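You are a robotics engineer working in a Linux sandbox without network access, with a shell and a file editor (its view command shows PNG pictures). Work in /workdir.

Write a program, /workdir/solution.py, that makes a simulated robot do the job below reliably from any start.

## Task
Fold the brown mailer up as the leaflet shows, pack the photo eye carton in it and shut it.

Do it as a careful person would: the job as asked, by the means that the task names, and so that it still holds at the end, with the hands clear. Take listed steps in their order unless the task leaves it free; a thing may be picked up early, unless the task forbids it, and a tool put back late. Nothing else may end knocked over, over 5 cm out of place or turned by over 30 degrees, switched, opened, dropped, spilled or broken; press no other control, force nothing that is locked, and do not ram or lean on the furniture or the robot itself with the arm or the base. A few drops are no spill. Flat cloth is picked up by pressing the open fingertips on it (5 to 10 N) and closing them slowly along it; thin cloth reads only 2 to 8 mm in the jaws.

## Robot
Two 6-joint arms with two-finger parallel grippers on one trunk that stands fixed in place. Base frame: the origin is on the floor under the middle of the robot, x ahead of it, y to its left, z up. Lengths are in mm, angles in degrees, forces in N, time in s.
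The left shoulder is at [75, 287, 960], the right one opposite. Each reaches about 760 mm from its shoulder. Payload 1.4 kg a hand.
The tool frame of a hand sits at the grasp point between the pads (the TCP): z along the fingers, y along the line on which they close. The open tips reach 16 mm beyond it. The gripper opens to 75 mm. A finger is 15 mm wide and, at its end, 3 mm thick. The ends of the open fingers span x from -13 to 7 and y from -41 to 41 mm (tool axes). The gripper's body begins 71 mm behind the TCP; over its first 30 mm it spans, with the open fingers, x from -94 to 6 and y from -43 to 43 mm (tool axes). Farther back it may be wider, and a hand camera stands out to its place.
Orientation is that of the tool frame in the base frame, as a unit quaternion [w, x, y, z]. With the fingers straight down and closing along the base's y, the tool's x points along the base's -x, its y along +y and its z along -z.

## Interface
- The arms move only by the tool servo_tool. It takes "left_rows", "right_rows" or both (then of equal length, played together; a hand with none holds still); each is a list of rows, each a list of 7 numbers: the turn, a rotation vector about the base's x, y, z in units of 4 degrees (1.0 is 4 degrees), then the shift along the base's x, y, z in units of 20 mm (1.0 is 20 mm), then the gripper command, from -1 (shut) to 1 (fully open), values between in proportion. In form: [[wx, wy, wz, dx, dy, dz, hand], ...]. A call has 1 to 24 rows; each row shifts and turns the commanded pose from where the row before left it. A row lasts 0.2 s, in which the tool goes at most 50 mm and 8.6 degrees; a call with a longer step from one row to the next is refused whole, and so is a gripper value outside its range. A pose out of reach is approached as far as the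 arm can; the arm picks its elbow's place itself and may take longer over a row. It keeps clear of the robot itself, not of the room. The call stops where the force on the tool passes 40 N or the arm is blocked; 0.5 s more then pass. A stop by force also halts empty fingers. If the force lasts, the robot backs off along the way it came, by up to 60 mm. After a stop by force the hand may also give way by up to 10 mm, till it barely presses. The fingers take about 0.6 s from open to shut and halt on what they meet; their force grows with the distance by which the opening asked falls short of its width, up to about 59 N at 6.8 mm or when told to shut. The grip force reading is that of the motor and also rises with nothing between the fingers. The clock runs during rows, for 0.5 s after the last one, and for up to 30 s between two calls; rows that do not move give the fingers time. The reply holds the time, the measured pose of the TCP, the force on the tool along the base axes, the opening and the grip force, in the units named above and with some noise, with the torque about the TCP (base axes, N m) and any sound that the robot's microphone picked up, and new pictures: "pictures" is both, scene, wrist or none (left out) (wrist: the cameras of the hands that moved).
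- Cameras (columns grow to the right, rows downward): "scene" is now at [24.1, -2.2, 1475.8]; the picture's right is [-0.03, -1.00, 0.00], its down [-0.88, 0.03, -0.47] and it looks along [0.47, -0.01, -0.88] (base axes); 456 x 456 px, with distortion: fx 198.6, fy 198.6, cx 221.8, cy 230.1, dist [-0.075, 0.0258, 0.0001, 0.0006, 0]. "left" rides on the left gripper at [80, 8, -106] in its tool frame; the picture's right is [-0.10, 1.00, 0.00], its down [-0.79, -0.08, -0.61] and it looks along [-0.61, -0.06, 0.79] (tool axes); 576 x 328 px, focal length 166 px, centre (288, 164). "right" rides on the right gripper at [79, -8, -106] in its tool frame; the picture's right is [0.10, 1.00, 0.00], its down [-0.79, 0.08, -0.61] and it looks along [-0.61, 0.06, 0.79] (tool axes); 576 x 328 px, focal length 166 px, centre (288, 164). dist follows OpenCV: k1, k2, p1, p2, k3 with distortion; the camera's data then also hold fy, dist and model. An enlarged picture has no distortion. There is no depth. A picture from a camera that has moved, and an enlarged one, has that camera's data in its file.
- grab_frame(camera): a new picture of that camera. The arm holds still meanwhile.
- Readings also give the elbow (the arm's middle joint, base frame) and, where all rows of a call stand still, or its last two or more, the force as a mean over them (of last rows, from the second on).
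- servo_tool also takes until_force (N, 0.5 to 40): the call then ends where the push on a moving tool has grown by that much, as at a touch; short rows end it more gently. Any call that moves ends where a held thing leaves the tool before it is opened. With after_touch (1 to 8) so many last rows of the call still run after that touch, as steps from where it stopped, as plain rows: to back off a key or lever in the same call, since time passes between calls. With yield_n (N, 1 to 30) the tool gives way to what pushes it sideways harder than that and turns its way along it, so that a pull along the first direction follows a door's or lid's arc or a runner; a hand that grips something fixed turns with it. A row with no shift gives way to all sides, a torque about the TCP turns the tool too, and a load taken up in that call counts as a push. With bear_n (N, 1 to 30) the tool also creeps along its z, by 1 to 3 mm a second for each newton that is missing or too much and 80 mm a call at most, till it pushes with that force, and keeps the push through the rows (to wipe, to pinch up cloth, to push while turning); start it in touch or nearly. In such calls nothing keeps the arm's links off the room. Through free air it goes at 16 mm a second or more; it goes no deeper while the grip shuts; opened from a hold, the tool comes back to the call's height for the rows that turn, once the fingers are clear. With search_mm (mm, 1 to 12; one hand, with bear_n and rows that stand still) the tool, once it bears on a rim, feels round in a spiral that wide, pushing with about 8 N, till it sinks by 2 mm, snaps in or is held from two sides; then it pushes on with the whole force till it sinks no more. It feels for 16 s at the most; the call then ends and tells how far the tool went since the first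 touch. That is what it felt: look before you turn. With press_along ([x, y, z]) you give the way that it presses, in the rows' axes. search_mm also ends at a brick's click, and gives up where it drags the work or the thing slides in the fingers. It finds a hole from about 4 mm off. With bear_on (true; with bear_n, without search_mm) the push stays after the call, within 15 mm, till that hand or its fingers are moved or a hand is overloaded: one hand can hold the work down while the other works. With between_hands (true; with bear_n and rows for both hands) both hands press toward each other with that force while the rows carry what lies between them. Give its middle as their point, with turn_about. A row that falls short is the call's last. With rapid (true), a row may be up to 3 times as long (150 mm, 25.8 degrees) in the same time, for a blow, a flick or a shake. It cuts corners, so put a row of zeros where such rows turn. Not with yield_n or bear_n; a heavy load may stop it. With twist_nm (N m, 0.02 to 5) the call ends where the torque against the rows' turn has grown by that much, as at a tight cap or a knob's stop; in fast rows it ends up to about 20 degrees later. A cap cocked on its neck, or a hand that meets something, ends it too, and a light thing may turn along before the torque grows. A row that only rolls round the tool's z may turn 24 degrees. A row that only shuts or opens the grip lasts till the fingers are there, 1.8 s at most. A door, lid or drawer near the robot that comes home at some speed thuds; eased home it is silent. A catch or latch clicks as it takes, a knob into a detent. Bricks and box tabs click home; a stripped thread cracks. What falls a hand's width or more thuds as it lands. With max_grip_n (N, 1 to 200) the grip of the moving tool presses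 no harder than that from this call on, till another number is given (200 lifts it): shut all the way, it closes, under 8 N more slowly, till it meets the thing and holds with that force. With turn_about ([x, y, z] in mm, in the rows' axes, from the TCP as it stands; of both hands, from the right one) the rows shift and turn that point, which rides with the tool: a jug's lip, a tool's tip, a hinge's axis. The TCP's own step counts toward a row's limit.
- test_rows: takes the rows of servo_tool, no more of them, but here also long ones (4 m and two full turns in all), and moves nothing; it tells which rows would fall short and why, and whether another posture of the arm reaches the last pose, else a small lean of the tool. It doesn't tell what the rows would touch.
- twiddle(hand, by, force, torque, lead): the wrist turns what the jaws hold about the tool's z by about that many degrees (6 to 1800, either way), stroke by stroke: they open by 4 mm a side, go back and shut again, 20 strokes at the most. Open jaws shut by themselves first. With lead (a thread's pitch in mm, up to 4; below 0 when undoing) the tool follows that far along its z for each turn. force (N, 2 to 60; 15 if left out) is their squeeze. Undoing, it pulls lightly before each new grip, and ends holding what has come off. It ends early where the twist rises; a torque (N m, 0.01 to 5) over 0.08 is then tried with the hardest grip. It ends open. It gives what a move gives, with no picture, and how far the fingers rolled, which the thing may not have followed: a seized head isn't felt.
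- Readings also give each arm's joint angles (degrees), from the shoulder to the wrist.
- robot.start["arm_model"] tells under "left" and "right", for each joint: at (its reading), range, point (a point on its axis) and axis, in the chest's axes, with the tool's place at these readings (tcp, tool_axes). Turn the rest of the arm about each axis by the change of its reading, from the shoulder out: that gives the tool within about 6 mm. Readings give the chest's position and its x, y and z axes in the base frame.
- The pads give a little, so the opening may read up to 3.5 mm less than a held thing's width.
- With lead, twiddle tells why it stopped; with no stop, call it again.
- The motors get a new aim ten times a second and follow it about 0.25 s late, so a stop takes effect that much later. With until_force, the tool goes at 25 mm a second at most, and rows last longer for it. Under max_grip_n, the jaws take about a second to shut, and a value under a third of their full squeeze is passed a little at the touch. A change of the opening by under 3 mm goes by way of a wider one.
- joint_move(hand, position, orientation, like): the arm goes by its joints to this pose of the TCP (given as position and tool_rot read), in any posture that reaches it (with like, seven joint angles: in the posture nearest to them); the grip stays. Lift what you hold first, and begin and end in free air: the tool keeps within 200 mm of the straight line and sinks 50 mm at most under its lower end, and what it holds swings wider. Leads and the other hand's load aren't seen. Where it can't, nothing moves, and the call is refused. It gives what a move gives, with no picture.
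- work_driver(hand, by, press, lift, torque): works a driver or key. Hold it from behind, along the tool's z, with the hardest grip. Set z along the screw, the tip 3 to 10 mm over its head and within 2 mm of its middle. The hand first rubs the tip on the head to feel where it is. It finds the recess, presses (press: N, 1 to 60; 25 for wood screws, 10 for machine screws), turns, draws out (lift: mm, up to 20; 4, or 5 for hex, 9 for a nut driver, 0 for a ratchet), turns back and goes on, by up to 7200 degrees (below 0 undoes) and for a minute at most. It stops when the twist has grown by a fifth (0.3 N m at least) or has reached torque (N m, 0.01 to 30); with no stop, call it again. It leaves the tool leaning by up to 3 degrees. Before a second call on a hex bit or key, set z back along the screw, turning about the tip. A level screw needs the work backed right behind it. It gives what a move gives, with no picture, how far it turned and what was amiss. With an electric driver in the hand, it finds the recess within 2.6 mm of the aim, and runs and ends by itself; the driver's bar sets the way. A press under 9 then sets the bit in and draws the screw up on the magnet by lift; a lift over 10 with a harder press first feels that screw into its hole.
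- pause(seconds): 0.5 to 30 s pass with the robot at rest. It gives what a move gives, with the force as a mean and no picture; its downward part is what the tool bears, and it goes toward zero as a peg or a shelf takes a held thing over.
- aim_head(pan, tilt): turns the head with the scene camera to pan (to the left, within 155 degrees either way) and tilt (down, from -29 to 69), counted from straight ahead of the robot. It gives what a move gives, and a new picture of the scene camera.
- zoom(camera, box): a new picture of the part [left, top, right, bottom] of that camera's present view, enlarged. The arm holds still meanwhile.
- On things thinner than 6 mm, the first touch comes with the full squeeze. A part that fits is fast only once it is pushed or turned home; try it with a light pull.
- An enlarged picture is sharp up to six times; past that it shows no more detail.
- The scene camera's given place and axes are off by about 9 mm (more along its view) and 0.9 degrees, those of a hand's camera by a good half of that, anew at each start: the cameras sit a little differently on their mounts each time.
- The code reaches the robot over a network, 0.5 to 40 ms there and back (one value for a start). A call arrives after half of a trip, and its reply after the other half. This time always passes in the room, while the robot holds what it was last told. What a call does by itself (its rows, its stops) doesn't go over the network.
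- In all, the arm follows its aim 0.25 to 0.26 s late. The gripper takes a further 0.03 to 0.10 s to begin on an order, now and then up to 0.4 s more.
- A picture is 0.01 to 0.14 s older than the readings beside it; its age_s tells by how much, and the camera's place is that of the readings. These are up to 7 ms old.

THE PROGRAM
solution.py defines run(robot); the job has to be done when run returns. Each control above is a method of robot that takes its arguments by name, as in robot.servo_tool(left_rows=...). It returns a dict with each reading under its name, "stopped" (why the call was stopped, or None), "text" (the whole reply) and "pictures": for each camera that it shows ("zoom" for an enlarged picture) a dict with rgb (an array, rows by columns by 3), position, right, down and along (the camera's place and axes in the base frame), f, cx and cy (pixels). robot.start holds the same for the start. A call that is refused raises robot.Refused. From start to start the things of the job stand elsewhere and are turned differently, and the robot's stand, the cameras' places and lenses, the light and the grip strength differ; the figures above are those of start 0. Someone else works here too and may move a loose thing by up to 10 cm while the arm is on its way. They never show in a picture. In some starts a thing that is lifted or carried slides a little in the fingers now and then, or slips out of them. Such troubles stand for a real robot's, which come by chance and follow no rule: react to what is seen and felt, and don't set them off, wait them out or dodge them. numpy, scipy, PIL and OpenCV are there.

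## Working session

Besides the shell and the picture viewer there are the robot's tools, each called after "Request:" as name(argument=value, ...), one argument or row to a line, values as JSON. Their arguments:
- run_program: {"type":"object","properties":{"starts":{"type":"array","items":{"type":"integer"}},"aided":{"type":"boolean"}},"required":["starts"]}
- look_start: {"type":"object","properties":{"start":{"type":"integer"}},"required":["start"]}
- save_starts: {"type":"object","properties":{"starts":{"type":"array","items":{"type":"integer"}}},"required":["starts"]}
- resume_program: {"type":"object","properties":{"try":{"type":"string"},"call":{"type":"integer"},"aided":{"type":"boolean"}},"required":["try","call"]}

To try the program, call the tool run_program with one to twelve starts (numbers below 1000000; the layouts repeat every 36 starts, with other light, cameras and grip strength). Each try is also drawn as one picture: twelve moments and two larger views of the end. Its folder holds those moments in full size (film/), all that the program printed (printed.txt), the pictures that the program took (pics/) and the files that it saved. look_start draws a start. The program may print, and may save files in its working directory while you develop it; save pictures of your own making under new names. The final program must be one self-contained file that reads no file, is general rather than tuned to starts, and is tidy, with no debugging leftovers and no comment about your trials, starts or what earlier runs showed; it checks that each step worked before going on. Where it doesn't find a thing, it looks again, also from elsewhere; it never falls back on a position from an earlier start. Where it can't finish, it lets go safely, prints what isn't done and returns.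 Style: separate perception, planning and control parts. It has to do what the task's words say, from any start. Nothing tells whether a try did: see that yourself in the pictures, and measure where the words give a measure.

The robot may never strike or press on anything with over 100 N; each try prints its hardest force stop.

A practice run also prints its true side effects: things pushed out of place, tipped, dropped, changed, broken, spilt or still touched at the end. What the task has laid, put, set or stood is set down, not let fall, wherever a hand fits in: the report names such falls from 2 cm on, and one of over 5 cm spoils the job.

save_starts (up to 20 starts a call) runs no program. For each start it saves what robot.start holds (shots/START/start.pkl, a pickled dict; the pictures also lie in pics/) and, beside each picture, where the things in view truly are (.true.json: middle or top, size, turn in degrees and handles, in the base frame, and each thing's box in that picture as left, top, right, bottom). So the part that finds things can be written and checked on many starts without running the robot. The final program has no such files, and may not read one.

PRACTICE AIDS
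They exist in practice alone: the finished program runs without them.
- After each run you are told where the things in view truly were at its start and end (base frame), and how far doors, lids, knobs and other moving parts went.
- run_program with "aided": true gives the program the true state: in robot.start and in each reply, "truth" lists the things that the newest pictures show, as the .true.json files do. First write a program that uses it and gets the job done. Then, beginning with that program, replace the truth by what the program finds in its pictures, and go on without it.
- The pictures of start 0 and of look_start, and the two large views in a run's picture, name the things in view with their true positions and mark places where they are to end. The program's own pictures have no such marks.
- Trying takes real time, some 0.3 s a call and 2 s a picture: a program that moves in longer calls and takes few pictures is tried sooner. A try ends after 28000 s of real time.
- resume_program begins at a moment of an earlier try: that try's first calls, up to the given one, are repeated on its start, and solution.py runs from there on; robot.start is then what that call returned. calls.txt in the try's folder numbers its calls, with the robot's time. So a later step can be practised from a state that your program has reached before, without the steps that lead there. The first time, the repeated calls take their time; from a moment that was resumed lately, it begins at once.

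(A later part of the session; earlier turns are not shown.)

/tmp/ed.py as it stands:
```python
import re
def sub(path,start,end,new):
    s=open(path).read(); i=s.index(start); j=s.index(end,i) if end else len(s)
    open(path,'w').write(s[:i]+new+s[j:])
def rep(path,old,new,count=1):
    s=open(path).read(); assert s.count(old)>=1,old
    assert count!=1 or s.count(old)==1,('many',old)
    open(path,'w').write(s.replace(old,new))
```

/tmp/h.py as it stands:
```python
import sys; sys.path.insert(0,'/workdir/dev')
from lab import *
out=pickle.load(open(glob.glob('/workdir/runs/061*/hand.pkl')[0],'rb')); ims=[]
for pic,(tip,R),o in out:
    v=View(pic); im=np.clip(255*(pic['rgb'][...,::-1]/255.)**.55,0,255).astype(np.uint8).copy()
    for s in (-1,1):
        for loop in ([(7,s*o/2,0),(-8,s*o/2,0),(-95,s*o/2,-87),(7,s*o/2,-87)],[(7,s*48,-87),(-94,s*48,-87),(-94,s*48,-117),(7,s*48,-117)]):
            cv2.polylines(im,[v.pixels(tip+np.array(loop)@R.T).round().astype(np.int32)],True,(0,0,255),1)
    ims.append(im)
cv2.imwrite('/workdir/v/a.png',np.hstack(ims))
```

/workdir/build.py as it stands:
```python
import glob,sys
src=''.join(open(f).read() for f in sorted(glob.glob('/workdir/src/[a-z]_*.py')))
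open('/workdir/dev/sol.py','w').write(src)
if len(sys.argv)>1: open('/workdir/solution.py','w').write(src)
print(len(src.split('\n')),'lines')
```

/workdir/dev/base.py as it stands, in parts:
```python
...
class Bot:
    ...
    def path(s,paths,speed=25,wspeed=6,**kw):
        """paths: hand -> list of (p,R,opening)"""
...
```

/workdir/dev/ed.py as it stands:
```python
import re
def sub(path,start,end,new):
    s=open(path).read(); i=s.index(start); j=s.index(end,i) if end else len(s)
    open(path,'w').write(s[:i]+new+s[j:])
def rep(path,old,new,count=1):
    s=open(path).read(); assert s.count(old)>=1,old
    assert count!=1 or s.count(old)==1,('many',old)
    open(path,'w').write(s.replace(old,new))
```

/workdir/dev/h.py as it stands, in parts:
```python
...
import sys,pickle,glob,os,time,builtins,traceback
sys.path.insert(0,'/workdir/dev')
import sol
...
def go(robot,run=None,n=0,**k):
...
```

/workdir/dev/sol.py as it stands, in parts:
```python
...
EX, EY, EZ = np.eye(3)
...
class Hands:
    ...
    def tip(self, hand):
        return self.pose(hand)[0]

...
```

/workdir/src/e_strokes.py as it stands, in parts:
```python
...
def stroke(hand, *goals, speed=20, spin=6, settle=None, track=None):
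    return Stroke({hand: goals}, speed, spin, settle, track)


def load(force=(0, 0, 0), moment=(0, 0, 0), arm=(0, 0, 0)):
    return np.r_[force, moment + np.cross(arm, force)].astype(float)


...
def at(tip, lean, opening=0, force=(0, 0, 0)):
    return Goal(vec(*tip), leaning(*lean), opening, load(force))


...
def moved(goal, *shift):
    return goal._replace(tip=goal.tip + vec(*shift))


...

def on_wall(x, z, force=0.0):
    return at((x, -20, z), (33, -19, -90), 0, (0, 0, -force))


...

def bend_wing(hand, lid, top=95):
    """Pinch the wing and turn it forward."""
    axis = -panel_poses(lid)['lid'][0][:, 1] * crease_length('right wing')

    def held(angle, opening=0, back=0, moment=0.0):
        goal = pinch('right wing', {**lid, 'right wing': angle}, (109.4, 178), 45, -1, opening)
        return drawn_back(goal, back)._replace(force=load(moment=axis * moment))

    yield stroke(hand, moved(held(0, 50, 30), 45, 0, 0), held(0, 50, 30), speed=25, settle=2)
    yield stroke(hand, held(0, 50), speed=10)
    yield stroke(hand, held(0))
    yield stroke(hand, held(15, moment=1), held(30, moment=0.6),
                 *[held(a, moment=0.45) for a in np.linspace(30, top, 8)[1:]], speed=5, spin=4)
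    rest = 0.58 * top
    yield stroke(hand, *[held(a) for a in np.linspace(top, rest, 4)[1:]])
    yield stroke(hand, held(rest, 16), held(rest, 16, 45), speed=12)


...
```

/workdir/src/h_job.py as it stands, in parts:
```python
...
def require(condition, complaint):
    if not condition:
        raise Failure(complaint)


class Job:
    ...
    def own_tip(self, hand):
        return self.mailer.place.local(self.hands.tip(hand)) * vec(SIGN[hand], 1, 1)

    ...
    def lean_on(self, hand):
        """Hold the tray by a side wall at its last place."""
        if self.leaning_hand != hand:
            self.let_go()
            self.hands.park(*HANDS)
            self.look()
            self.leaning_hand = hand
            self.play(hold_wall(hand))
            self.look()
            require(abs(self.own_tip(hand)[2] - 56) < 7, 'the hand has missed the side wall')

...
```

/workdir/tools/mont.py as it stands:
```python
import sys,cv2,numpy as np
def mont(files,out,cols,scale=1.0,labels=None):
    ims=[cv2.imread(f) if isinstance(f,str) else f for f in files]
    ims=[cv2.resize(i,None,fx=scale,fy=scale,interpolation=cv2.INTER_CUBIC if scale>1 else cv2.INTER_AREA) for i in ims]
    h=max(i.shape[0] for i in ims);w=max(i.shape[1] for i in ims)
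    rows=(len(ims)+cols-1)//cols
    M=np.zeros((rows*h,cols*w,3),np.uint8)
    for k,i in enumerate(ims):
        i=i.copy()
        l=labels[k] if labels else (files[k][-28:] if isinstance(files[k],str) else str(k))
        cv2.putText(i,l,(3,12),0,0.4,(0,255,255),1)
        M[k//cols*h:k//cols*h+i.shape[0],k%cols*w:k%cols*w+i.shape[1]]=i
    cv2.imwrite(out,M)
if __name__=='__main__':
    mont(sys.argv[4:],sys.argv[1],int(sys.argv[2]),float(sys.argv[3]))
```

Request:
resume_program(
  try="runs/105_start14",
  call=338,
  aided=true,
)

```text
start 14: the program ran to its end; ended at 618 s after 51 calls; force stops 0; side effects: none; picture: runs/106_start14/film.png
truly, at the start (base frame, mm): brown mailer middle [382.0, 86.0, 731.0], turned -81.0 degrees; photo eye carton middle [549.0, -175.0, 743.0], turned 117.0 degrees; brown mailer inside top [386.0, 86.0, 733.0], turned -81.0 degrees; brown mailer left front ear middle [283.0, 185.0, 731.0], turned to -0.0 degrees (shut 90.0, open 0.0); brown mailer front wall middle [301.0, 72.0, 731.0], turned to 0.0 degrees (shut 90.0, open 0.0); brown mailer left outer wall middle [363.0, 204.0, 731.0], turned to -0.0 degrees (shut 90.0, open 0.0); brown mailer left wall top middle [358.0, 233.0, 731.0], turned to 0.0 degrees (shut 90.0, open 0.0); brown mailer left inner wall middle [353.0, 262.0, 731.0], turned to 0.0 degrees (shut 90.0, open 0.0); brown mailer left back ear middle [444.0, 212.0, 731.0], turned to 0.0 degrees (shut 90.0, open 0.0); brown mailer back wall middle [465.0, 99.0, 731.0], turned to -0.0 degrees (shut 90.0, open 0.0); brown mailer right front ear middle [321.0, -41.0, 731.0], turned to -0.0 degrees (shut 90.0, open 0.0); brown mailer right outer wall middle [402.0, -33.0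, 731.0], turned to -0.0 degrees (shut 90.0, open 0.0); brown mailer left lid wing middle [529.0, 212.0, 731.0], turned to 0.0 degrees (shut 90.0, open 0.0); brown mailer right wall top middle [407.0, -62.0, 731.0], turned to 0.0 degrees (shut 90.0, open 0.0); brown mailer right back ear middle [482.0, -14.0, 731.0], turned to 0.0 degrees (shut 90.0, open 0.0); brown mailer lid middle [545.0, 112.0, 731.0], turned to -0.0 degrees (shut 90.0, open 0.0)
truly, at the end (base frame, mm): brown mailer middle [400.0, 59.0, 731.0], turned -88.0 degrees; photo eye carton middle [398.0, 43.0, 746.0], turned 93.0 degrees; brown mailer inside top [404.0, 59.0, 733.0], turned -88.0 degrees; leaflet middle [595.0, 368.0, 863.0], turned -39.0 degrees; brown mailer left wall top middle [396.0, 149.0, 785.0], turned to 81.3 degrees (shut 90.0, open 0.0); brown mailer left lid wing middle [443.0, 149.0, 842.0], turned to 72.9 degrees (shut 90.0, open 0.0); brown mailer left outer wall middle [396.0, 153.0, 758.0], turned to 89.5 degrees (shut 90.0, open 0.0); brown mailer left inner wall middle [397.0, 146.0, 760.0], turned to 97.9 degrees (shut 90.0, open 0.0); brown mailer left back ear middle [431.0, 151.0, 759.0], turned to 89.4 degrees (shut 90.0, open 0.0)
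truly, parts that move: brown mailer left front ear turns from 90 (shut) to 0 (open) degrees: -0 at the start, -0 to -0 on the way, -0 at the end; brown mailer front wall turns from 90 (shut) to 0 (open) degrees: 0 at the start, 0 to 89.3 on the way, 89.2 at the end; brown mailer left outer wall turns from 90 (shut) to 0 (open) degrees: -0 at the start, -0 to 90.5 on the way, 89.5 at the end; brown mailer left wall top turns from 90 (shut) to 0 (open) degrees: 0 at the start, 0 to 81.3 on the way, 81.3 at the end; brown mailer left inner wall turns from 90 (shut) to 0 (open) degrees: 0 at the start, 0 to 98.1 on the way, 97.9 at the end; brown mailer left back ear turns from 90 (shut) to 0 (open) degrees: 0 at the start, 0 to 90 on the way, 89.4 at the end; brown mailer back wall turns from 90 (shut) to 0 (open) degrees: -0 at the start, -0 to 84.9 on the way, 84.9 at the end; brown mailer right front ear turns from 90 (shut) to 0 (open) degrees: -0 at the start, -0 to 89.5 on the way, 89.5 at the end
```

```bash
cd /workdir && D=$(ls -d runs/*|tail -1); cat $D/log.txt; python3 tools/mont.py /tmp/a.png 3 1 $(ls $D/pics/*zoom.png | tail -7 | head -6)
```

```text
== #338 fold_wing_r t38
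 #339 r [ 93.2 -18.   67.8] e [ 2.7  2.  -2.2] 1d o0.1 g40 B=84 dM[1.  0.4]0
 #341 r [182.1 -18.9 128.4] e [ 2.1  1.1 -1.6] 1d o0.1 g41 B=84 dM[1.  0.4]0
#344 look lean_on 0.85 err[-0.6 -0.6]-0.3 mv[1. 1.]0 
 #349 l [ 90.9 -20.2  69.1] e [ 0.4 -0.2  1.1] 0d o0.0 g37 
 #350 l [ 91.7 -22.3  58.6] e [ 1.2 -2.3  0.6] 1d o0.0 g38 B=84 dM[0.8 0.3]0
 #352 l [ 92.2 -23.8  56.1] e [ 1.7 -3.8 -1.9] 1d o0.0 g37 B=84 dM[0.8 0.3]0
#354 look lean_on 0.86 err[-0.8 -0.4]-0.1 mv[1. 0.]0 
#355 look fold_wing 0.84 err[-0.8 -0.5]-0.1 mv[1. 0.]0 Rw0/?
 #359 r [130.1  70.8 144.8] e [-0.5  0.2  1.2] 0d o49.9 g0 
 #360 r [112.3  68.6 120.4] e [ 2.9  0.  -2. ] 1d o49.9 g0  dM[0.7 0.6]0
 #362 r [112.4  67.8 119. ] e [ 3.  -0.8 -3.4] 1d o2.2 g53  dM[0.7 0.6]0
 #365 r [ 79.1  38.6 122.4] e [-1.  -3.2 -2.4] 1d o2.2 g53 Rw=93 dM[0.6 0.8]0
 #367 r [ 99.3  43.6 121.4] e [ 1.4 -3.  -3. ] 2d o2.2 g53 Rw=56 dM[1.  0.3]-0
 #369 r [115.1  25.1 159.5] e [-0.9  1.7  1. ] 1d o15.9 g0 B=84 Rw=46 dM[1.  0.3]-0
 #375 r [141.9  67.4 123.7] e [-0.5  1.3  1.1] 0d o37.1 g0 
 #376 r [ 91.2  54.  123.9] e [-1.2 -6.6  0.7] 1d o48.1 g0 lid=-2 Rw=86 dM[1.  0.3]-0
 #378 r [ 73.   68.5 124.8] e [6.1 8.1 1.7] 1d o34.3 g0 lid=-2 Rw=102 dM[-2.9  7.4]5
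 #380 r [ 76.   73.1 120.1] e [13.6  6.8 -2.5] 3d o3.0 g0 lid=3 Rw=78 dM[-4.7  9.5]6
 #382 r [105.4  58.5 120.9] e [ 1.1 -1.7 -2.3] 1d o48.6 g0 B=85 Rw=53 dM[-4.4  9.4]6
 #384 r [141.8  61.1 122. ] e [ 2.4  0.9 -1.1] 1d o48.6 g0 B=85 Rw=53 dM[-4.4  9.4]6
#387 look fold_wing 0.84 err[-0.4 -1.4]-0.3 mv[-4.  9.]6 Rw69/?
Trouble in the step "fold the right wing": the wing sticks out.
GAVE UP fold the right wing Lo=90 Lt=81 Li=98 Ri=99 LF=90 LB=89 Ro=90 Rt=80 F=89 B=85 lid=1 Lw=73 RF=90 RB=90 flap=0 Rw=53
calls 389 real 101s cpu 3s sim 618s
```

View /tmp/a.png

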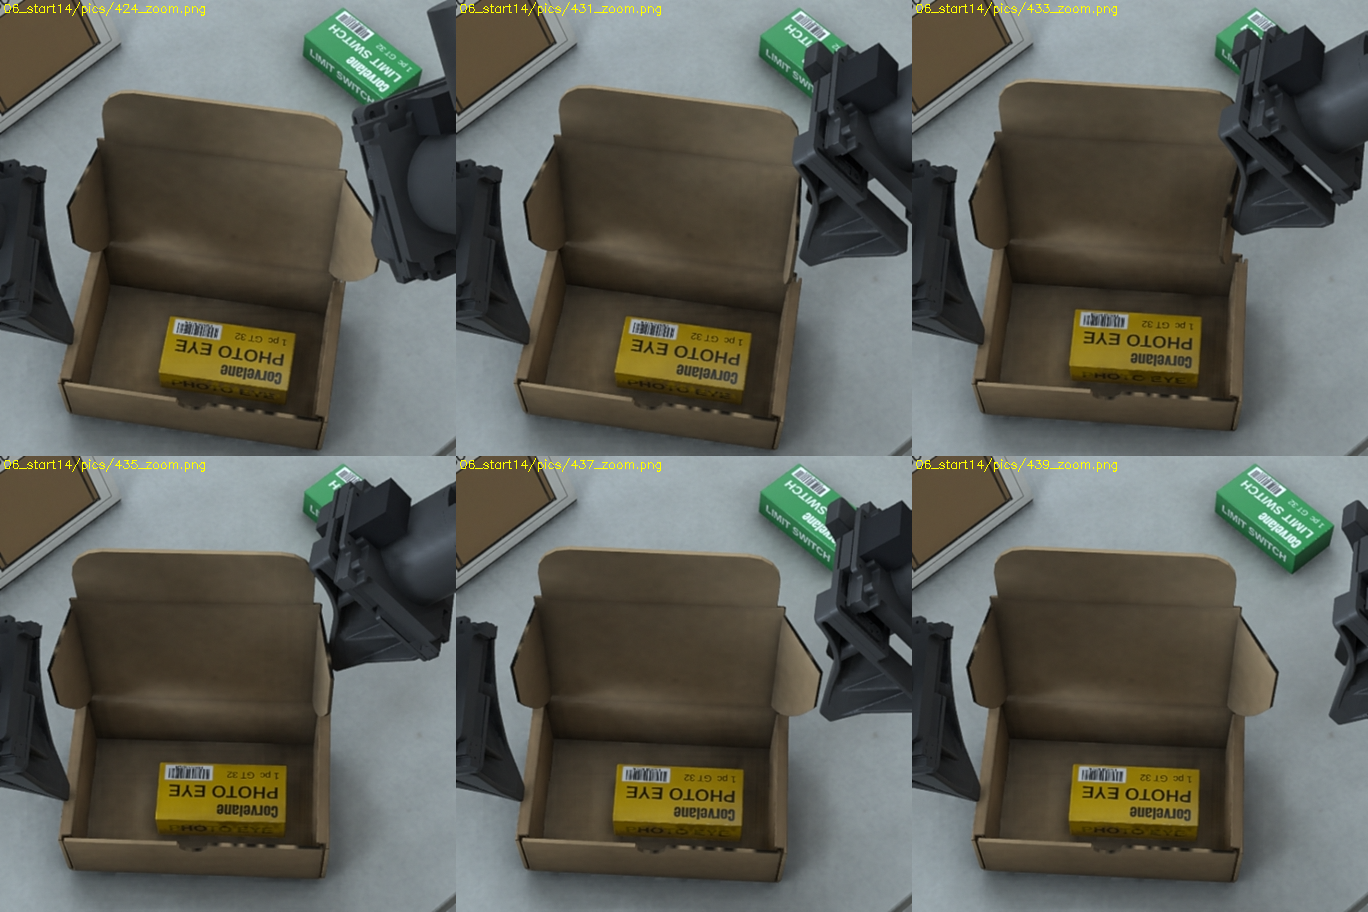

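```bash
cd /workdir && cat > /tmp/e1.py <<'E'
import sys; sys.path.insert(0,'/workdir/dev')
from ed import *
sub('src/e_strokes.py','def on_wall(','def bend_wing','''WALL_HOLD = {'left': at((90.5, 15, 57), (33, -5, -90)), 'right': at((84, 16, 60), (30, -14, 0))}


def hold_wall(hand, force=24):
    """Hold the tray down by the top of a side wall."""
    hold = WALL_HOLD[hand]
    yield stroke(hand, moved(hold, 90, -30, 70), moved(hold, 45, -20, 50), moved(hold, 0, 0, 10), settle=1)
    yield stroke(hand, hold, speed=4)
    yield stroke(hand, hold._replace(force=load(-force * EZ)))


def leave_wall(hand):
    hold = WALL_HOLD[hand]
    yield stroke(hand, hold, moved(hold, 0, 0, 13), speed=8)
    yield stroke(hand, moved(hold, 45, -20, 50), moved(hold, 90, -30, 70))


''')
rep('src/h_job.py',"require(abs(self.own_tip(hand)[2] - 56) < 7,","require(abs(self.own_tip(hand)[2] - WALL_HOLD[hand].tip[2]) < 7,")
E
python3 /tmp/e1.py && python3 build.py && cat > solution.py <<'E'
import sys; sys.path.insert(0,'/workdir/dev')
from h import *
def run(robot):
    go(robot,'104',310,tries=1,verbose=('fold_wing_l','fold_wing_r'),peek=('fold_flap','shut_lid'),only=('lid','B','flap','Lw','Rw'))
E
```

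```text
2143 lines
```

Request:
resume_program(
  try="runs/104_start14",
  call=310,
  aided=true,
)

```text
start 14: the program ran to its end; ended at 708 s after 156 calls; force stops 0; side effects: none; picture: runs/107_start14/film.png
truly, at the start (base frame, mm): brown mailer middle [382.0, 86.0, 731.0], turned -81.0 degrees; photo eye carton middle [549.0, -175.0, 743.0], turned 117.0 degrees; brown mailer inside top [386.0, 86.0, 733.0], turned -81.0 degrees; brown mailer left front ear middle [283.0, 185.0, 731.0], turned to -0.0 degrees (shut 90.0, open 0.0); brown mailer front wall middle [301.0, 72.0, 731.0], turned to 0.0 degrees (shut 90.0, open 0.0); brown mailer left outer wall middle [363.0, 204.0, 731.0], turned to -0.0 degrees (shut 90.0, open 0.0); brown mailer left wall top middle [358.0, 233.0, 731.0], turned to 0.0 degrees (shut 90.0, open 0.0); brown mailer left inner wall middle [353.0, 262.0, 731.0], turned to 0.0 degrees (shut 90.0, open 0.0); brown mailer left back ear middle [444.0, 212.0, 731.0], turned to 0.0 degrees (shut 90.0, open 0.0); brown mailer back wall middle [465.0, 99.0, 731.0], turned to -0.0 degrees (shut 90.0, open 0.0); brown mailer right front ear middle [321.0, -41.0, 731.0], turned to -0.0 degrees (shut 90.0, open 0.0); brown mailer right outer wall middle [402.0, -33.0, 731.0], turned to -0.0 degrees (shut 90.0, open 0.0); brown mailer left lid wing middle [529.0, 212.0, 731.0], turned to 0.0 degrees (shut 90.0, open 0.0); brown mailer right wall top middle [407.0, -62.0, 731.0], turned to 0.0 degrees (shut 90.0, open 0.0); brown mailer right back ear middle [482.0, -14.0, 731.0], turned to 0.0 degrees (shut 90.0, open 0.0); brown mailer lid middle [545.0, 112.0, 731.0], turned to -0.0 degrees (shut 90.0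, open 0.0)
truly, at the end (base frame, mm): brown mailer middle [390.0, 59.0, 731.0], turned -89.0 degrees; photo eye carton middle [388.0, 43.0, 746.0], turned 91.0 degrees; brown mailer inside top [394.0, 60.0, 733.0], turned -89.0 degrees; brown mailer left wall top middle [389.0, 150.0, 785.0], turned to 81.3 degrees (shut 90.0, open 0.0); brown mailer left front ear middle [356.0, 149.0, 757.0], turned to 89.5 degrees (shut 90.0, open 0.0); leaflet middle [595.0, 368.0, 863.0], turned -39.0 degrees; brown mailer left outer wall middle [389.0, 153.0, 758.0], turned to 89.5 degrees (shut 90.0, open 0.0); brown mailer left inner wall middle [389.0, 146.0, 760.0], turned to 97.9 degrees (shut 90.0, open 0.0); brown mailer left lid wing middle [389.0, 142.0, 763.0], turned to 88.8 degrees (shut 90.0, open 0.0)
truly, parts that move: brown mailer left front ear turns from 90 (shut) to 0 (open) degrees: -0 at the start, -0 to 89.5 on the way, 89.5 at the end; brown mailer front wall turns from 90 (shut) to 0 (open) degrees: 0 at the start, 0 to 91.4 on the way, 89 at the end; brown mailer left outer wall turns from 90 (shut) to 0 (open) degrees: -0 at the start, -0 to 89.8 on the way, 89.5 at the end; brown mailer left wall top turns from 90 (shut) to 0 (open) degrees: 0 at the start, 0 to 81.3 on the way, 81.3 at the end; brown mailer left inner wall turns from 90 (shut) to 0 (open) degrees: 0 at the start, 0 to 98.1 on the way, 97.9 at the end; brown mailer left back ear turns from 90 (shut) to 0 (open) degrees: 0 at the start, 0 to 89.6 on the way, 89.5 at the end; brown mailer back wall turns from 90 (shut) to 0 (open) degrees: -0 at the start, -0 to 91.5 on the way, 91.3 at the end; brown mailer right front ear turns from 90 (shut) to 0 (open) degrees: -0 at the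 start, -0 to 89.5 on the way, 89.5 at the end
```

```bash
cd /workdir && D=$(ls -d runs/*|tail -1); cat $D/log.txt
```

```text
== #310 fold_wing_l t0
#311 look lean_on 0.91 err[-0.7 -0.7]0.2 mv[1. 0.]-0 
 #317 r [83.6 14.7 70.3] e [-0.4 -1.3  0.3] 0d o0.1 g41 
 #318 r [85.6 14.1 60.7] e [ 1.6 -1.9  0.7] 0d o0.1 g41 
 #319 r [85.8 13.1 59. ] e [ 1.8 -2.9 -1. ] 1d o0.1 g41 
#320 look lean_on 0.68 err[-1.  -0.9]0.0 mv[1. 1.]-0 
#321 look fold_wing 0.65 err[-1.  -0.9]-0.0 mv[1. 1.]-0 Lw-0/?
 #324 l [130.7  72.9 143.6] e [ 0.1 -0.1  0.3] 0d o50.1 g0 
 #325 l [112.6  67.  120.7] e [ 3.2 -3.4 -1.5] 1d o50.1 g0 
 #326 l [111.7  69.4 120.6] e [ 2.3 -1.  -1.6] 0d o2.3 g53 
 #328 l [ 79.7  40.1 124.2] e [-0.4 -3.6 -1.3] 1d o2.3 g53 
 #329 l [ 99.   45.4 123.3] e [ 1.1 -3.  -1.6] 1d o2.3 g54 
 #330 l [119.2  27.7 160.2] e [3.1 1.3 0.6] 0d o16.0 g0 
 #333 l [142.3  66.5 122.2] e [-0.  -1.4 -0.3] 0d o37.3 g0 
 #334 l [ 93.8  63.5 122.7] e [ 1.4  1.  -0.5] 0d o47.4 g0 
 #335 l [ 70.   63.6 122.3] e [ 3.1  1.4 -0.9] 0d o34.9 g0 
 #336 l [ 68.   70.2 124. ] e [5.6 2.  1.6] 1d o3.6 g6 
 #337 l [108.2  60.6 118.9] e [ 3.8 -1.4 -4.3] 1d o49.6 g0 
 #338 l [142.5  63.3 121.8] e [ 3.1  1.3 -1.4] 1d o49.6 g0 
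#340 look fold_wing 0.68 err[-1.3 -0.7]-0.1 mv[1. 4.]-2 Lw90/88
== #340 fold_wing_r t64
 #341 r [84.7 15.8 73.1] e [ 0.7 -0.2  0.1] 0d o0.1 g41 
 #342 r [172.6 -11.9 131.4] e [-1.4  2.1  1.4] 1d o0.1 g40 
#344 look lean_on 0.87 err[-0.8 -0.2]-0.3 mv[1. 0.]0 
 #349 l [91.3 16.  68.5] e [0.8 1.  1.5] 0d o0.0 g41 
 #350 l [91.7 15.3 57.6] e [1.2 0.3 0.6] 1d o0.0 g41 
 #351 l [93.9 15.4 54. ] e [ 3.4  0.4 -3. ] 1d o0.0 g41 
#352 look lean_on 0.89 err[-1.  -0.5]-0.1 mv[1. 0.]0 
#353 look fold_wing 0.83 err[-1.  -0.6]-0.2 mv[1. 0.]0 Rw-1/?
 #357 r [131.5  70.3 144.5] e [ 0.9 -0.8  1. ] 0d o50.3 g0 
 #358 r [112.3  67.5 121.7] e [ 2.9 -1.6 -0.7] 1d o50.3 g0 
 #359 r [111.9  68.8 121.4] e [ 2.5 -0.2 -1. ] 1d o2.1 g54 
 #361 r [ 79.1  39.5 124.9] e [-1.  -2.7 -0.2] 1d o2.1 g52 
 #362 r [ 98.5  45.  124.2] e [ 0.7 -2.1 -0.4] 1d o2.1 g52 
 #363 r [114.4  25.3 159.1] e [-1.7  1.1  0.3] 0d o15.9 g0 
 #365 r [142.5  65.4 121.4] e [ 0.2 -1.2 -1.2] 0d o37.0 g0 
 #366 r [ 90.6  54.5 123.8] e [-1.8 -6.6  0.6] 1d o48.2 g0 
 #367 r [ 69.6  64.  123.8] e [2.6 3.1 0.6] 1d o34.5 g0 
 #368 r [ 69.4  69.  123.6] e [7.  2.2 1.1] 1d o3.9 g7 
 #369 r [106.3  57.9 119.3] e [ 1.9 -2.7 -3.9] 1d o49.0 g0 
 #370 r [141.2  60.5 121.9] e [ 1.8 -0.2 -1.3] 1d o49.0 g0 
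#372 look fold_wing 0.67 err[-3.5  1.5]1.1 mv[-0.  1.]1 Rw96/90
== #372 fold_flap t132
 #375 r [ 18.2  79.2 197.7] e [-0.  -0.4  0.5] 1d o55.5 g0 
 #376 r [ 13.4  78.5 189.1] e [ 1.4 -0.2 -0.3] 1d o55.5 g0 B=84 Lw=88 Rw=90 dM[ 3.4 -1.7]-1
 #378 r [ 10.2  76.9 186.2] e [-1.8 -1.8 -3.2] 1d o2.0 g53 B=84 Lw=88 Rw=90 dM[ 3.2 -1.6]-0
 #380 r [ 12.1  49.4 172. ] e [ 0.1 -1.1 -0.7] 1d o2.2 g53 B=84 lid=2 flap=72 Lw=88 Rw=90 dM[ 3.2 -1. ]-0
 #382 r [ 11.  122.2 137.4] e [-1.  -1.5  6. ] 1d o2.2 g53 B=83 lid=-40 flap=115 Lw=88 Rw=90 dM[4.2 0.9]1
 #384 r [ 11.4  19.2 170.8] e [-0.6  0.5 -0.9] 1d o2.2 g53 B=86 lid=16 flap=56 Lw=88 Rw=90 dM[4.  0.9]1
 #386 r [ 11.7  38.5 175.3] e [-0.3 -0.8 -1.6] 1d o2.2 g53 B=86 lid=6 flap=59 Lw=88 Rw=90 dM[3.9 0.9]1
 #388 r [ 41.4   9.3 196.2] e [1.7 0.8 1.7] 0d o20.3 g0 B=86 lid=3 flap=58 Lw=88 Rw=90 dM[4.  0.9]1
#391 look fold_flap 0.78 err[-1.7 -3.1]-0.3 mv[4. 1.]1 flap80/58 Rw97/90
== #391 shut_lid t178
 #397 r [ 12.9  32.2 135.1] e [ 0.9 -1.   0.8] 0d o75.0 g0 
 #401 r [ 11.6   9.8 134.5] e [-0.4  3.5  0.8] 1d o75.0 g0 B=88 lid=14 flap=58 Lw=88 Rw=90 dM[1.7 2.9]0
 #404 r [ 11.1  -3.3 132.1] e [-0.9  3.3  1.7] 1d o75.0 g0 B=91 lid=17 flap=58 Lw=88 Rw=90 dM[1.7 2.9]0
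 #408 r [ 11.9 -21.4 124.4] e [-0.1  3.   2.9] 1d o75.0 g0 B=92 lid=31 flap=58 Lw=88 Rw=90 dM[1.7 2.6]0
 #413 r [ 11.7 -36.7 113.7] e [-0.3 -0.1  1.1] 0d o75.0 g0 B=92 lid=45 flap=58 Lw=88 Rw=90 dM[1.4 2.5]-0
 #417 r [ 12.4 -46.2 101.6] e [ 0.4 -0.8 -1.6] 0d o75.0 g0 lid=58 flap=58 Lw=88 Rw=90 dM[1.3 2.5]-0
 #428 r [ 11.5 -30.7  87.3] e [-0.5 -2.3  0.2] 0d o43.1 g1 lid=61 flap=101 Lw=88 Rw=90 dM[1.5 2.3]-0
 #435 r [  7.4 -35.8  79.6] e [-4.6 -0.6  8.1] 1d o43.6 g5 B=91 lid=64 flap=103 Lw=88 Rw=90 dM[1.5 2.6]0
 #454 r [ 11.3 -56.5  56. ] e [-0.7  1.3  0.3] 1d o67.2 g0 lid=91 flap=88 Lw=89 Rw=90 dM[1.3 2.5]-0
 #456 r [ 14.4 -57.9  78.5] e [ 2.4 -0.2 -1.3] 1d o67.1 g0 lid=91 flap=88 Lw=89 Rw=90 dM[1.3 2.5]-0
 #458 r [183.4 -57.4 150.3] e [1.4 0.3 0.5] 1d o67.1 g0 B=91 lid=91 flap=88 Lw=89 dM[1.5 2.6]0
 #461 l [94.  17.3 67.5] e [ 3.5  2.3 -2.5] 1d o0.0 g41 B=91 lid=91 flap=88 Lw=89 Rw=90 dM[1.4 2.5]-0
 #463 l [180.4 -12.5 127.2] e [-0.1  2.5  0.2] 1d o0.0 g40 B=91 lid=91 flap=88 Lw=89 Rw=90 dM[1.4 2.5]-0
#466 look shut_lid 0.94 err[-0.8 -0.7]-0.1 mv[1. 2.]-0 B91/? lid87/? flap92/?
DONE Lo=90 Lt=81 Li=98 Ri=99 LF=90 LB=90 Ro=90 Rt=80 F=89 B=91 lid=91 Lw=89 RF=90 RB=90 flap=88 Rw=90
calls 466 real 271s cpu 6s sim 708s
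```

```bash
cd /workdir && nproc && python3 build.py && cat > solution.py <<'E'
import sys; sys.path.insert(0,'/workdir/dev')
from h import *
def run(robot):
    go(robot,tries=1)
E
```

```text
2
2143 lines
```

Request:
run_program(
  starts=[9,11,6,13,5,2],
  aided=true,
)

```text
start 9: the program ran to its end; ended at 289 s after 148 calls; force stops 1, the hardest at 40 N; side effects: none; picture: runs/108_start9/film.png
truly, at the start (base frame, mm): brown mailer middle [263.0, 36.0, 731.0], turned -35.0 degrees; photo eye carton middle [553.0, -154.0, 743.0], turned -144.0 degrees; brown mailer inside top [265.0, 39.0, 733.0], turned -35.0 degrees; brown mailer back wall middle [311.0, 104.0, 731.0], turned to -0.0 degrees (shut 90.0, open 0.0); brown mailer lid middle [358.0, 170.0, 731.0], turned to -0.0 degrees (shut 90.0, open 0.0); brown mailer right back ear middle [404.0, 37.0, 731.0], turned to 0.0 degrees (shut 90.0, open 0.0); brown mailer right lid wing middle [441.0, 113.0, 731.0], turned to 0.0 degrees (shut 90.0, open 0.0); brown mailer left back ear middle [217.0, 169.0, 731.0], turned to 0.0 degrees (shut 90.0, open 0.0); brown mailer right outer wall middle [361.0, -33.0, 731.0], turned to -0.0 degrees (shut 90.0, open 0.0); brown mailer left lid wing middle [276.0, 230.0, 731.0], turned to 0.0 degrees (shut 90.0, open 0.0); brown mailer left outer wall middle [165.0, 105.0, 731.0], turned to -0.0 degrees (shut 90.0, open 0.0); brown mailer right wall top middle [385.0, -50.0, 731.0], turned to 0.0 degrees (shut 90.0, open 0.0); brown mailer front wall middle [215.0, -31.0, 731.0], turned to 0.0 degrees (shut 90.0, open 0.0); brown mailer tuck flap middle [403.0, 234.0, 731.0], turned to -0.0 degrees (shut 90.0, open 0.0); brown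 mailer right inner wall middle [409.0, -67.0, 731.0], turned to 0.0 degrees (shut 90.0, open 0.0); brown mailer right front ear middle [309.0, -97.0, 731.0], turned to -0.0 degrees (shut 90.0, open 0.0)
truly, at the end (base frame, mm): brown mailer middle [420.0, 10.0, 732.0], turned -50.0 degrees; photo eye carton middle [573.0, -283.0, 743.0], turned -158.0 degrees; brown mailer inside top [423.0, 12.0, 733.0], turned -50.0 degrees; brown mailer left inner wall middle [306.0, 148.0, 732.0], turned to -0.0 degrees (shut 90.0, open 0.0); brown mailer left lid wing middle [412.0, 135.0, 839.0], turned to 0.5 degrees (shut 90.0, open 0.0); brown mailer right front ear middle [438.0, -124.0, 752.0], turned to 1.3 degrees (shut 90.0, open 0.0); brown mailer left wall top middle [324.0, 125.0, 732.0], turned to 0.1 degrees (shut 90.0, open 0.0); brown mailer left back ear middle [399.0, 140.0, 755.0], turned to -14.8 degrees (shut 90.0, open 0.0); leaflet middle [625.0, 359.0, 863.0], turned -38.0 degrees
truly, parts that move: brown mailer back wall turns from 90 (shut) to 0 (open) degrees: -0 at the start, -0.1 to 150 on the way, 80.7 at the end; brown mailer lid turns from 90 (shut) to 0 (open) degrees: -0 at the start, -0.3 to 4.4 on the way, 0 at the end; brown mailer right back ear turns from 90 (shut) to 0 (open) degrees: 0 at the start, -14.9 to 1.8 on the way, -14.8 at the end; brown mailer right lid wing turns from 90 (shut) to 0 (open) degrees: 0 at the start, 0 to 1.6 on the way, 1.3 at the end; brown mailer left back ear turns from 90 (shut) to 0 (open) degrees: 0 at the start, -28 to 0.3 on the way, -14.8 at the end; brown mailer right outer wall turns from 90 (shut) to 0 (open) degrees: -0 at the start, -0 to 1.8 on the way, 0.3 at the end; brown mailer left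 lid wing turns from 90 (shut) to 0 (open) degrees: 0 at the start, 0 to 0.5 on the way, 0.5 at the end; brown mailer left outer wall turns from 90 (shut) to 0 (open) degrees: -0 at the start, -0 to 0.7 on the way, -0 at the end

start 11: the program ran to its end; ended at 239 s after 139 calls; force stops 1, the hardest at 40 N; side effects: none; picture: runs/108_start11/film.png
truly, at the start (base frame, mm): brown mailer middle [360.0, -55.0, 731.0], turned -55.0 degrees; photo eye carton middle [531.0, -270.0, 743.0], turned 168.0 degrees; brown mailer inside top [363.0, -53.0, 733.0], turned -55.0 degrees; brown mailer left wall top middle [273.0, 67.0, 731.0], turned to 0.0 degrees (shut 90.0, open 0.0); brown mailer left outer wall middle [290.0, 43.0, 731.0], turned to -0.0 degrees (shut 90.0, open 0.0); brown mailer left inner wall middle [256.0, 91.0, 731.0], turned to 0.0 degrees (shut 90.0, open 0.0); brown mailer left front ear middle [227.0, -8.0, 731.0], turned to -0.0 degrees (shut 90.0, open 0.0); brown mailer left back ear middle [360.0, 86.0, 731.0], turned to 0.0 degrees (shut 90.0, open 0.0); brown mailer right front ear middle [359.0, -196.0, 731.0], turned to -0.0 degrees (shut 90.0, open 0.0); brown mailer front wall middle [292.0, -103.0, 731.0], turned to 0.0 degrees (shut 90.0, open 0.0); brown mailer back wall middle [428.0, -7.0, 731.0], turned to -0.0 degrees (shut 90.0, open 0.0); brown mailer left lid wing middle [437.0, 123.0, 731.0], turned to 0.0 degrees (shut 90.0, open 0.0); brown mailer right outer wall middle [429.0, -153.0, 731.0], turned to -0.0 degrees (shut 90.0, open 0.0); brown mailer right wall top middle [446.0, -177.0, 731.0], turned to 0.0 degrees (shut 90.0, open 0.0); brown mailer right inner wall middle [463.0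, -201.0, 731.0], turned to 0.0 degrees (shut 90.0, open 0.0); brown mailer lid middle [494.0, 40.0, 731.0], turned to -0.0 degrees (shut 90.0, open 0.0)
truly, at the end (base frame, mm): brown mailer middle [411.0, -34.0, 732.0], turned -56.0 degrees; photo eye carton middle [543.0, -287.0, 743.0], turned 179.0 degrees; brown mailer inside top [415.0, -31.0, 733.0], turned -56.0 degrees; brown mailer right front ear middle [416.0, -169.0, 752.0], turned to 0.0 degrees (shut 90.0, open 0.0); brown mailer right inner wall middle [511.0, -182.0, 732.0], turned to 0.0 degrees (shut 90.0, open 0.0); brown mailer left inner wall middle [311.0, 115.0, 732.0], turned to -0.0 degrees (shut 90.0, open 0.0); brown mailer right wall top middle [495.0, -158.0, 732.0], turned to 0.2 degrees (shut 90.0, open 0.0); brown mailer front wall middle [351.0, -74.0, 752.0], turned to 52.7 degrees (shut 90.0, open 0.0); leaflet middle [609.0, 299.0, 863.0], turned -38.0 degrees; brown mailer right outer wall middle [478.0, -133.0, 732.0], turned to 0.3 degrees (shut 90.0, open 0.0); brown mailer left lid wing middle [414.0, 90.0, 840.0], turned to 0.5 degrees (shut 90.0, open 0.0)
truly, parts that move: brown mailer left wall top turns from 90 (shut) to 0 (open) degrees: 0 at the start, 0 to 0.5 on the way, 0.5 at the end; brown mailer left outer wall turns from 90 (shut) to 0 (open) degrees: -0 at the start, -0 to 0.6 on the way, -0 at the end; brown mailer left inner wall turns from 90 (shut) to 0 (open) degrees: 0 at the start, 0 to 0 on the way, -0 at the end; brown mailer left front ear turns from 90 (shut) to 0 (open) degrees: -0 at the start, -0 to -0 on the way, 0 at the end; brown mailer left back ear turns from 90 (shut) to 0 (open) degrees: 0 at the start, -27.4 to 0.1 on the way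, -13.6 at the end; brown mailer right front ear turns from 90 (shut) to 0 (open) degrees: -0 at the start, -0 to -0 on the way, 0 at the end; brown mailer front wall turns from 90 (shut) to 0 (open) degrees: 0 at the start, -1.1 to 91.7 on the way, 52.7 at the end; brown mailer back wall turns from 90 (shut) to 0 (open) degrees: -0 at the start, -0.1 to 149.3 on the way, 82 at the end

start 6: the program ran to its end; ended at 460 s after 243 calls; force stops 0; side effects: none; picture: runs/108_start6/film.png
truly, at the start (base frame, mm): brown mailer middle [499.0, 119.0, 731.0], turned 18.0 degrees; photo eye carton middle [634.0, -73.0, 743.0], turned -117.0 degrees; brown mailer inside top [498.0, 122.0, 733.0], turned 18.0 degrees; brown mailer left back ear middle [365.0, 161.0, 731.0], turned to 0.0 degrees (shut 90.0, open 0.0); brown mailer left inner wall middle [329.0, 63.0, 731.0], turned to 0.0 degrees (shut 90.0, open 0.0); brown mailer left wall top middle [357.0, 72.0, 731.0], turned to 0.0 degrees (shut 90.0, open 0.0); brown mailer left outer wall middle [385.0, 81.0, 731.0], turned to -0.0 degrees (shut 90.0, open 0.0); brown mailer left lid wing middle [352.0, 245.0, 731.0], turned to 0.0 degrees (shut 90.0, open 0.0); brown mailer back wall middle [474.0, 198.0, 731.0], turned to -0.0 degrees (shut 90.0, open 0.0); brown mailer left front ear middle [416.0, 5.0, 731.0], turned to -0.0 degrees (shut 90.0, open 0.0); brown mailer lid middle [448.0, 275.0, 731.0], turned to -0.0 degrees (shut 90.0, open 0.0); brown mailer tuck flap middle [424.0, 349.0, 731.0], turned to -0.0 degrees (shut 90.0, open 0.0); brown mailer front wall middle [525.0, 40.0, 731.0], turned to 0.0 degrees (shut 90.0, open 0.0); brown mailer right lid wing middle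 [544.0, 307.0, 731.0], turned to 0.0 degrees (shut 90.0, open 0.0); brown mailer right back ear middle [583.0, 232.0, 731.0], turned to 0.0 degrees (shut 90.0, open 0.0); brown mailer right outer wall middle [613.0, 156.0, 731.0], turned to -0.0 degrees (shut 90.0, open 0.0)
truly, at the end (base frame, mm): brown mailer middle [449.0, 12.0, 731.0], turned -60.0 degrees; photo eye carton middle [638.0, -77.0, 743.0], turned -120.0 degrees; brown mailer inside top [453.0, 14.0, 733.0], turned -60.0 degrees; brown mailer left wall top middle [386.0, 121.0, 777.0], turned to 44.0 degrees (shut 90.0, open 0.0); brown mailer left lid wing middle [458.0, 134.0, 840.0], turned to 1.4 degrees (shut 90.0, open 0.0); brown mailer right front ear middle [451.0, -119.0, 756.0], turned to -10.2 degrees (shut 90.0, open 0.0); brown mailer left inner wall middle [399.0, 99.0, 788.0], turned to 65.8 degrees (shut 90.0, open 0.0)
truly, parts that move: brown mailer left back ear turns from 90 (shut) to 0 (open) degrees: 0 at the start, -26.2 to 152 on the way, 81.1 at the end; brown mailer left inner wall turns from 90 (shut) to 0 (open) degrees: 0 at the start, 0 to 111.6 on the way, 65.8 at the end; brown mailer left wall top turns from 90 (shut) to 0 (open) degrees: 0 at the start, 0 to 80.9 on the way, 44 at the end; brown mailer left outer wall turns from 90 (shut) to 0 (open) degrees: -0 at the start, -5.6 to 90.5 on the way, 51.6 at the end; brown mailer left lid wing turns from 90 (shut) to 0 (open) degrees: 0 at the start, 0 to 1.5 on the way, 1.4 at the end; brown mailer back wall turns from 90 (shut) to 0 (open) degrees: -0 at the start, -5.8 to 148.9 on the way, 82.8 at the end; brown mailer left front ear turns from 90 (shut) to 0 (open) degrees: -0 at the start, -23.6 to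 156.9 on the way, 80.3 at the end; brown mailer lid turns from 90 (shut) to 0 (open) degrees: -0 at the start, -0.1 to 4.3 on the way, 0.2 at the end

start 13: the program ran to its end; ended at 244 s after 131 calls; force stops 0; side effects: none; picture: runs/108_start13/film.png
truly, at the start (base frame, mm): brown mailer middle [393.0, 168.0, 731.0], turned -80.0 degrees; photo eye carton middle [558.0, -59.0, 743.0], turned -128.0 degrees; brown mailer inside top [397.0, 168.0, 733.0], turned -80.0 degrees; brown mailer front wall middle [312.0, 154.0, 731.0], turned to 0.0 degrees (shut 90.0, open 0.0); brown mailer left front ear middle [293.0, 267.0, 731.0], turned to -0.0 degrees (shut 90.0, open 0.0); brown mailer left outer wall middle [373.0, 286.0, 731.0], turned to -0.0 degrees (shut 90.0, open 0.0); brown mailer left wall top middle [368.0, 315.0, 731.0], turned to 0.0 degrees (shut 90.0, open 0.0); brown mailer left inner wall middle [363.0, 344.0, 731.0], turned to 0.0 degrees (shut 90.0, open 0.0); brown mailer back wall middle [475.0, 182.0, 731.0], turned to -0.0 degrees (shut 90.0, open 0.0); brown mailer left back ear middle [454.0, 295.0, 731.0], turned to 0.0 degrees (shut 90.0, open 0.0); brown mailer right front ear middle [332.0, 41.0, 731.0], turned to -0.0 degrees (shut 90.0, open 0.0); brown mailer right outer wall middle [414.0, 49.0, 731.0], turned to -0.0 degrees (shut 90.0, open 0.0); brown mailer right wall top middle [419.0, 20.0, 731.0], turned to 0.0 degrees (shut 90.0, open 0.0); brown mailer right back ear middle [493.0, 69.0, 731.0], turned to 0.0 degrees (shut 90.0, open 0.0); brown mailer lid middle [556.0, 196.0, 731.0], turned to -0.0 degrees (shut 90.0, open 0.0); brown mailer left lid wing middle [540.0, 296.0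, 731.0], turned to 0.0 degrees (shut 90.0, open 0.0)
truly, at the end (base frame, mm): brown mailer middle [390.0, 102.0, 731.0], turned -53.0 degrees; photo eye carton middle [607.0, -148.0, 743.0], turned -139.0 degrees; brown mailer inside top [393.0, 105.0, 733.0], turned -53.0 degrees; leaflet middle [503.0, 535.0, 863.0], turned -27.0 degrees; brown mailer left inner wall middle [282.0, 246.0, 732.0], turned to -0.0 degrees (shut 90.0, open 0.0); brown mailer left lid wing middle [448.0, 273.0, 790.0], turned to 0.4 degrees (shut 90.0, open 0.0); brown mailer left wall top middle [300.0, 222.0, 732.0], turned to 0.3 degrees (shut 90.0, open 0.0); brown mailer left back ear middle [383.0, 241.0, 745.0], turned to 0.3 degrees (shut 90.0, open 0.0); brown mailer left outer wall middle [318.0, 198.0, 732.0], turned to 0.5 degrees (shut 90.0, open 0.0); brown mailer left front ear middle [259.0, 148.0, 746.0], turned to 0.0 degrees (shut 90.0, open 0.0); brown mailer tuck flap middle [560.0, 231.0, 831.0], turned to 0.0 degrees (shut 90.0, open 0.0); brown mailer lid middle [508.0, 191.0, 789.0], turned to 0.0 degrees (shut 90.0, open 0.0); brown mailer back wall middle [453.0, 150.0, 746.0], turned to 32.4 degrees (shut 90.0, open 0.0)
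truly, parts that move: brown mailer front wall turns from 90 (shut) to 0 (open) degrees: 0 at the start, -6.6 to 67.2 on the way, 35.6 at the end; brown mailer left front ear turns from 90 (shut) to 0 (open) degrees: -0 at the start, -0 to -0 on the way, 0 at the end; brown mailer left outer wall turns from 90 (shut) to 0 (open) degrees: -0 at the start, -0 to 0.7 on the way, 0.5 at the end; brown mailer left wall top turns from 90 (shut) to 0 (open) degrees: 0 at the start, 0 to 0.3 on the way, 0.3 at the end; brown mailer left inner wall turns from 90 (shut) to 0 (open) degrees: 0 at the start, 0 to 0 on the way, -0 at the end; brown mailer back wall turns from 90 (shut) to 0 (open) degrees: -0 at the start, -0 to 81.8 on the way, 32.4 at the end; brown mailer left back ear turns from 90 (shut) to 0 (open) degrees: 0 at the start, 0 to 0.3 on the way, 0.3 at the end; brown mailer right front ear turns from 90 (shut) to 0 (open) degrees: -0 at the start, -1.4 to -0 on the way, -1.3 at the end

start 5: the program ran to its end; ended at 295 s after 156 calls; force stops 1, the hardest at 40 N; side effects: none; picture: runs/108_start5/film.png
truly, at the start (base frame, mm): brown mailer middle [405.0, 133.0, 731.0], turned -58.0 degrees; photo eye carton middle [579.0, -113.0, 743.0], turned -149.0 degrees; brown mailer inside top [408.0, 135.0, 733.0], turned -58.0 degrees; brown mailer left wall top middle [326.0, 260.0, 731.0], turned to 0.0 degrees (shut 90.0, open 0.0); brown mailer left outer wall middle [342.0, 235.0, 731.0], turned to -0.0 degrees (shut 90.0, open 0.0); brown mailer left inner wall middle [311.0, 285.0, 731.0], turned to 0.0 degrees (shut 90.0, open 0.0); brown mailer left front ear middle [275.0, 188.0, 731.0], turned to -0.0 degrees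 (shut 90.0, open 0.0); brown mailer left back ear middle [414.0, 273.0, 731.0], turned to 0.0 degrees (shut 90.0, open 0.0); brown mailer front wall middle [334.0, 89.0, 731.0], turned to 0.0 degrees (shut 90.0, open 0.0); brown mailer back wall middle [475.0, 176.0, 731.0], turned to -0.0 degrees (shut 90.0, open 0.0); brown mailer left lid wing middle [493.0, 306.0, 731.0], turned to 0.0 degrees (shut 90.0, open 0.0); brown mailer lid middle [545.0, 219.0, 731.0], turned to -0.0 degrees (shut 90.0, open 0.0); brown mailer right outer wall middle [467.0, 30.0, 731.0], turned to -0.0 degrees (shut 90.0, open 0.0); brown mailer right front ear middle [395.0, -8.0, 731.0], turned to -0.0 degrees (shut 90.0, open 0.0); brown mailer right back ear middle [534.0, 78.0, 731.0], turned to 0.0 degrees (shut 90.0, open 0.0); brown mailer right wall top middle [483.0, 5.0, 731.0], turned to 0.0 degrees (shut 90.0, open 0.0)
truly, at the end (base frame, mm): brown mailer middle [458.0, 42.0, 731.0], turned -53.0 degrees; photo eye carton middle [601.0, -181.0, 743.0], turned -157.0 degrees; brown mailer inside top [461.0, 45.0, 733.0], turned -53.0 degrees; brown mailer left inner wall middle [351.0, 186.0, 733.0], turned to -0.0 degrees (shut 90.0, open 0.0); leaflet middle [593.0, 483.0, 863.0], turned -42.0 degrees; brown mailer left lid wing middle [442.0, 157.0, 836.0], turned to 0.7 degrees (shut 90.0, open 0.0); brown mailer left wall top middle [368.0, 162.0, 732.0], turned to 0.3 degrees (shut 90.0, open 0.0); brown mailer left back ear middle [446.0, 175.0, 754.0], turned to -15.7 degrees (shut 90.0, open 0.0); brown mailer left outer wall middle [386.0, 139.0, 732.0], turned to 0.7 degrees (shut 90.0, open 0.0); brown mailer left front ear middle [332.0, 91.0, 752.0],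 turned to 1.2 degrees (shut 90.0, open 0.0)
truly, parts that move: brown mailer left wall top turns from 90 (shut) to 0 (open) degrees: 0 at the start, 0 to 0.4 on the way, 0.3 at the end; brown mailer left outer wall turns from 90 (shut) to 0 (open) degrees: -0 at the start, -0 to 1.1 on the way, 0.7 at the end; brown mailer left inner wall turns from 90 (shut) to 0 (open) degrees: 0 at the start, 0 to 0 on the way, -0 at the end; brown mailer left front ear turns from 90 (shut) to 0 (open) degrees: -0 at the start, -0 to 3.9 on the way, 1.2 at the end; brown mailer left back ear turns from 90 (shut) to 0 (open) degrees: 0 at the start, -39.3 to 0.2 on the way, -15.7 at the end; brown mailer front wall turns from 90 (shut) to 0 (open) degrees: 0 at the start, -4.3 to 91 on the way, 52.3 at the end; brown mailer back wall turns from 90 (shut) to 0 (open) degrees: -0 at the start, -0.1 to 151.9 on the way, 73.2 at the end; brown mailer left lid wing turns from 90 (shut) to 0 (open) degrees: 0 at the start, 0 to 0.8 on the way, 0.7 at the end

start 2: the program ran to its end; ended at 245 s after 132 calls; force stops 0; side effects: none; picture: runs/108_start2/film.png
truly, at the start (base frame, mm): brown mailer middle [330.0, 95.0, 731.0], turned -31.0 degrees; photo eye carton middle [527.0, -189.0, 743.0], turned -68.0 degrees; brown mailer inside top [332.0, 98.0, 733.0], turned -31.0 degrees; brown mailer back wall middle [373.0, 166.0, 731.0], turned to -0.0 degrees (shut 90.0, open 0.0); brown mailer left back ear middle [274.0, 224.0, 731.0], turned to 0.0 degrees (shut 90.0, open 0.0); brown mailer lid middle [415.0, 235.0, 731.0], turned to -0.0 degrees (shut 90.0, open 0.0); brown mailer left lid wing middle [330.0, 289.0, 731.0], turned to 0.0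 degrees (shut 90.0, open 0.0); brown mailer left outer wall middle [227.0, 157.0, 731.0], turned to -0.0 degrees (shut 90.0, open 0.0); brown mailer left wall top middle [202.0, 173.0, 731.0], turned to 0.0 degrees (shut 90.0, open 0.0); brown mailer tuck flap middle [456.0, 302.0, 731.0], turned to -0.0 degrees (shut 90.0, open 0.0); brown mailer right back ear middle [470.0, 105.0, 731.0], turned to 0.0 degrees (shut 90.0, open 0.0); brown mailer right lid wing middle [502.0, 183.0, 731.0], turned to 0.0 degrees (shut 90.0, open 0.0); brown mailer left inner wall middle [177.0, 188.0, 731.0], turned to 0.0 degrees (shut 90.0, open 0.0); brown mailer front wall middle [287.0, 24.0, 731.0], turned to 0.0 degrees (shut 90.0, open 0.0); brown mailer right outer wall middle [432.0, 32.0, 731.0], turned to -0.0 degrees (shut 90.0, open 0.0); brown mailer left front ear middle [189.0, 85.0, 731.0], turned to -0.0 degrees (shut 90.0, open 0.0)
truly, at the end (base frame, mm): brown mailer middle [394.0, -28.0, 731.0], turned -57.0 degrees; photo eye carton middle [596.0, -273.0, 743.0], turned -78.0 degrees; brown mailer inside top [397.0, -25.0, 733.0], turned -57.0 degrees; brown mailer right front ear middle [393.0, -166.0, 746.0], turned to 0.1 degrees (shut 90.0, open 0.0); brown mailer right inner wall middle [493.0, -177.0, 733.0], turned to -0.0 degrees (shut 90.0, open 0.0); brown mailer front wall middle [329.0, -71.0, 747.0], turned to 35.6 degrees (shut 90.0, open 0.0); brown mailer right wall top middle [477.0, -153.0, 732.0], turned to 0.3 degrees (shut 90.0, open 0.0); brown mailer right outer wall middle [460.0, -128.0, 732.0], turned to 0.7 degrees (shut 90.0, open 0.0); brown mailer left inner wall middle [295.0, 122.0, 732.0], turned to 0.0 degrees (shut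 90.0, open 0.0)
truly, parts that move: brown mailer back wall turns from 90 (shut) to 0 (open) degrees: -0 at the start, -0.1 to 79 on the way, 31.5 at the end; brown mailer left back ear turns from 90 (shut) to 0 (open) degrees: 0 at the start, 0 to 0.3 on the way, 0.3 at the end; brown mailer lid turns from 90 (shut) to 0 (open) degrees: -0 at the start, -0.1 to 0.8 on the way, 0.1 at the end; brown mailer left lid wing turns from 90 (shut) to 0 (open) degrees: 0 at the start, 0 to 0.3 on the way, 0.3 at the end; brown mailer left outer wall turns from 90 (shut) to 0 (open) degrees: -0 at the start, -0 to 0.4 on the way, 0.2 at the end; brown mailer left wall top turns from 90 (shut) to 0 (open) degrees: 0 at the start, 0 to 0 on the way, 0 at the end; brown mailer tuck flap turns from 90 (shut) to 0 (open) degrees: -0 at the start, -0 to 0.3 on the way, 0.3 at the end; brown mailer right back ear turns from 90 (shut) to 0 (open) degrees: 0 at the start, 0 to 2.4 on the way, 1.3 at the end
```

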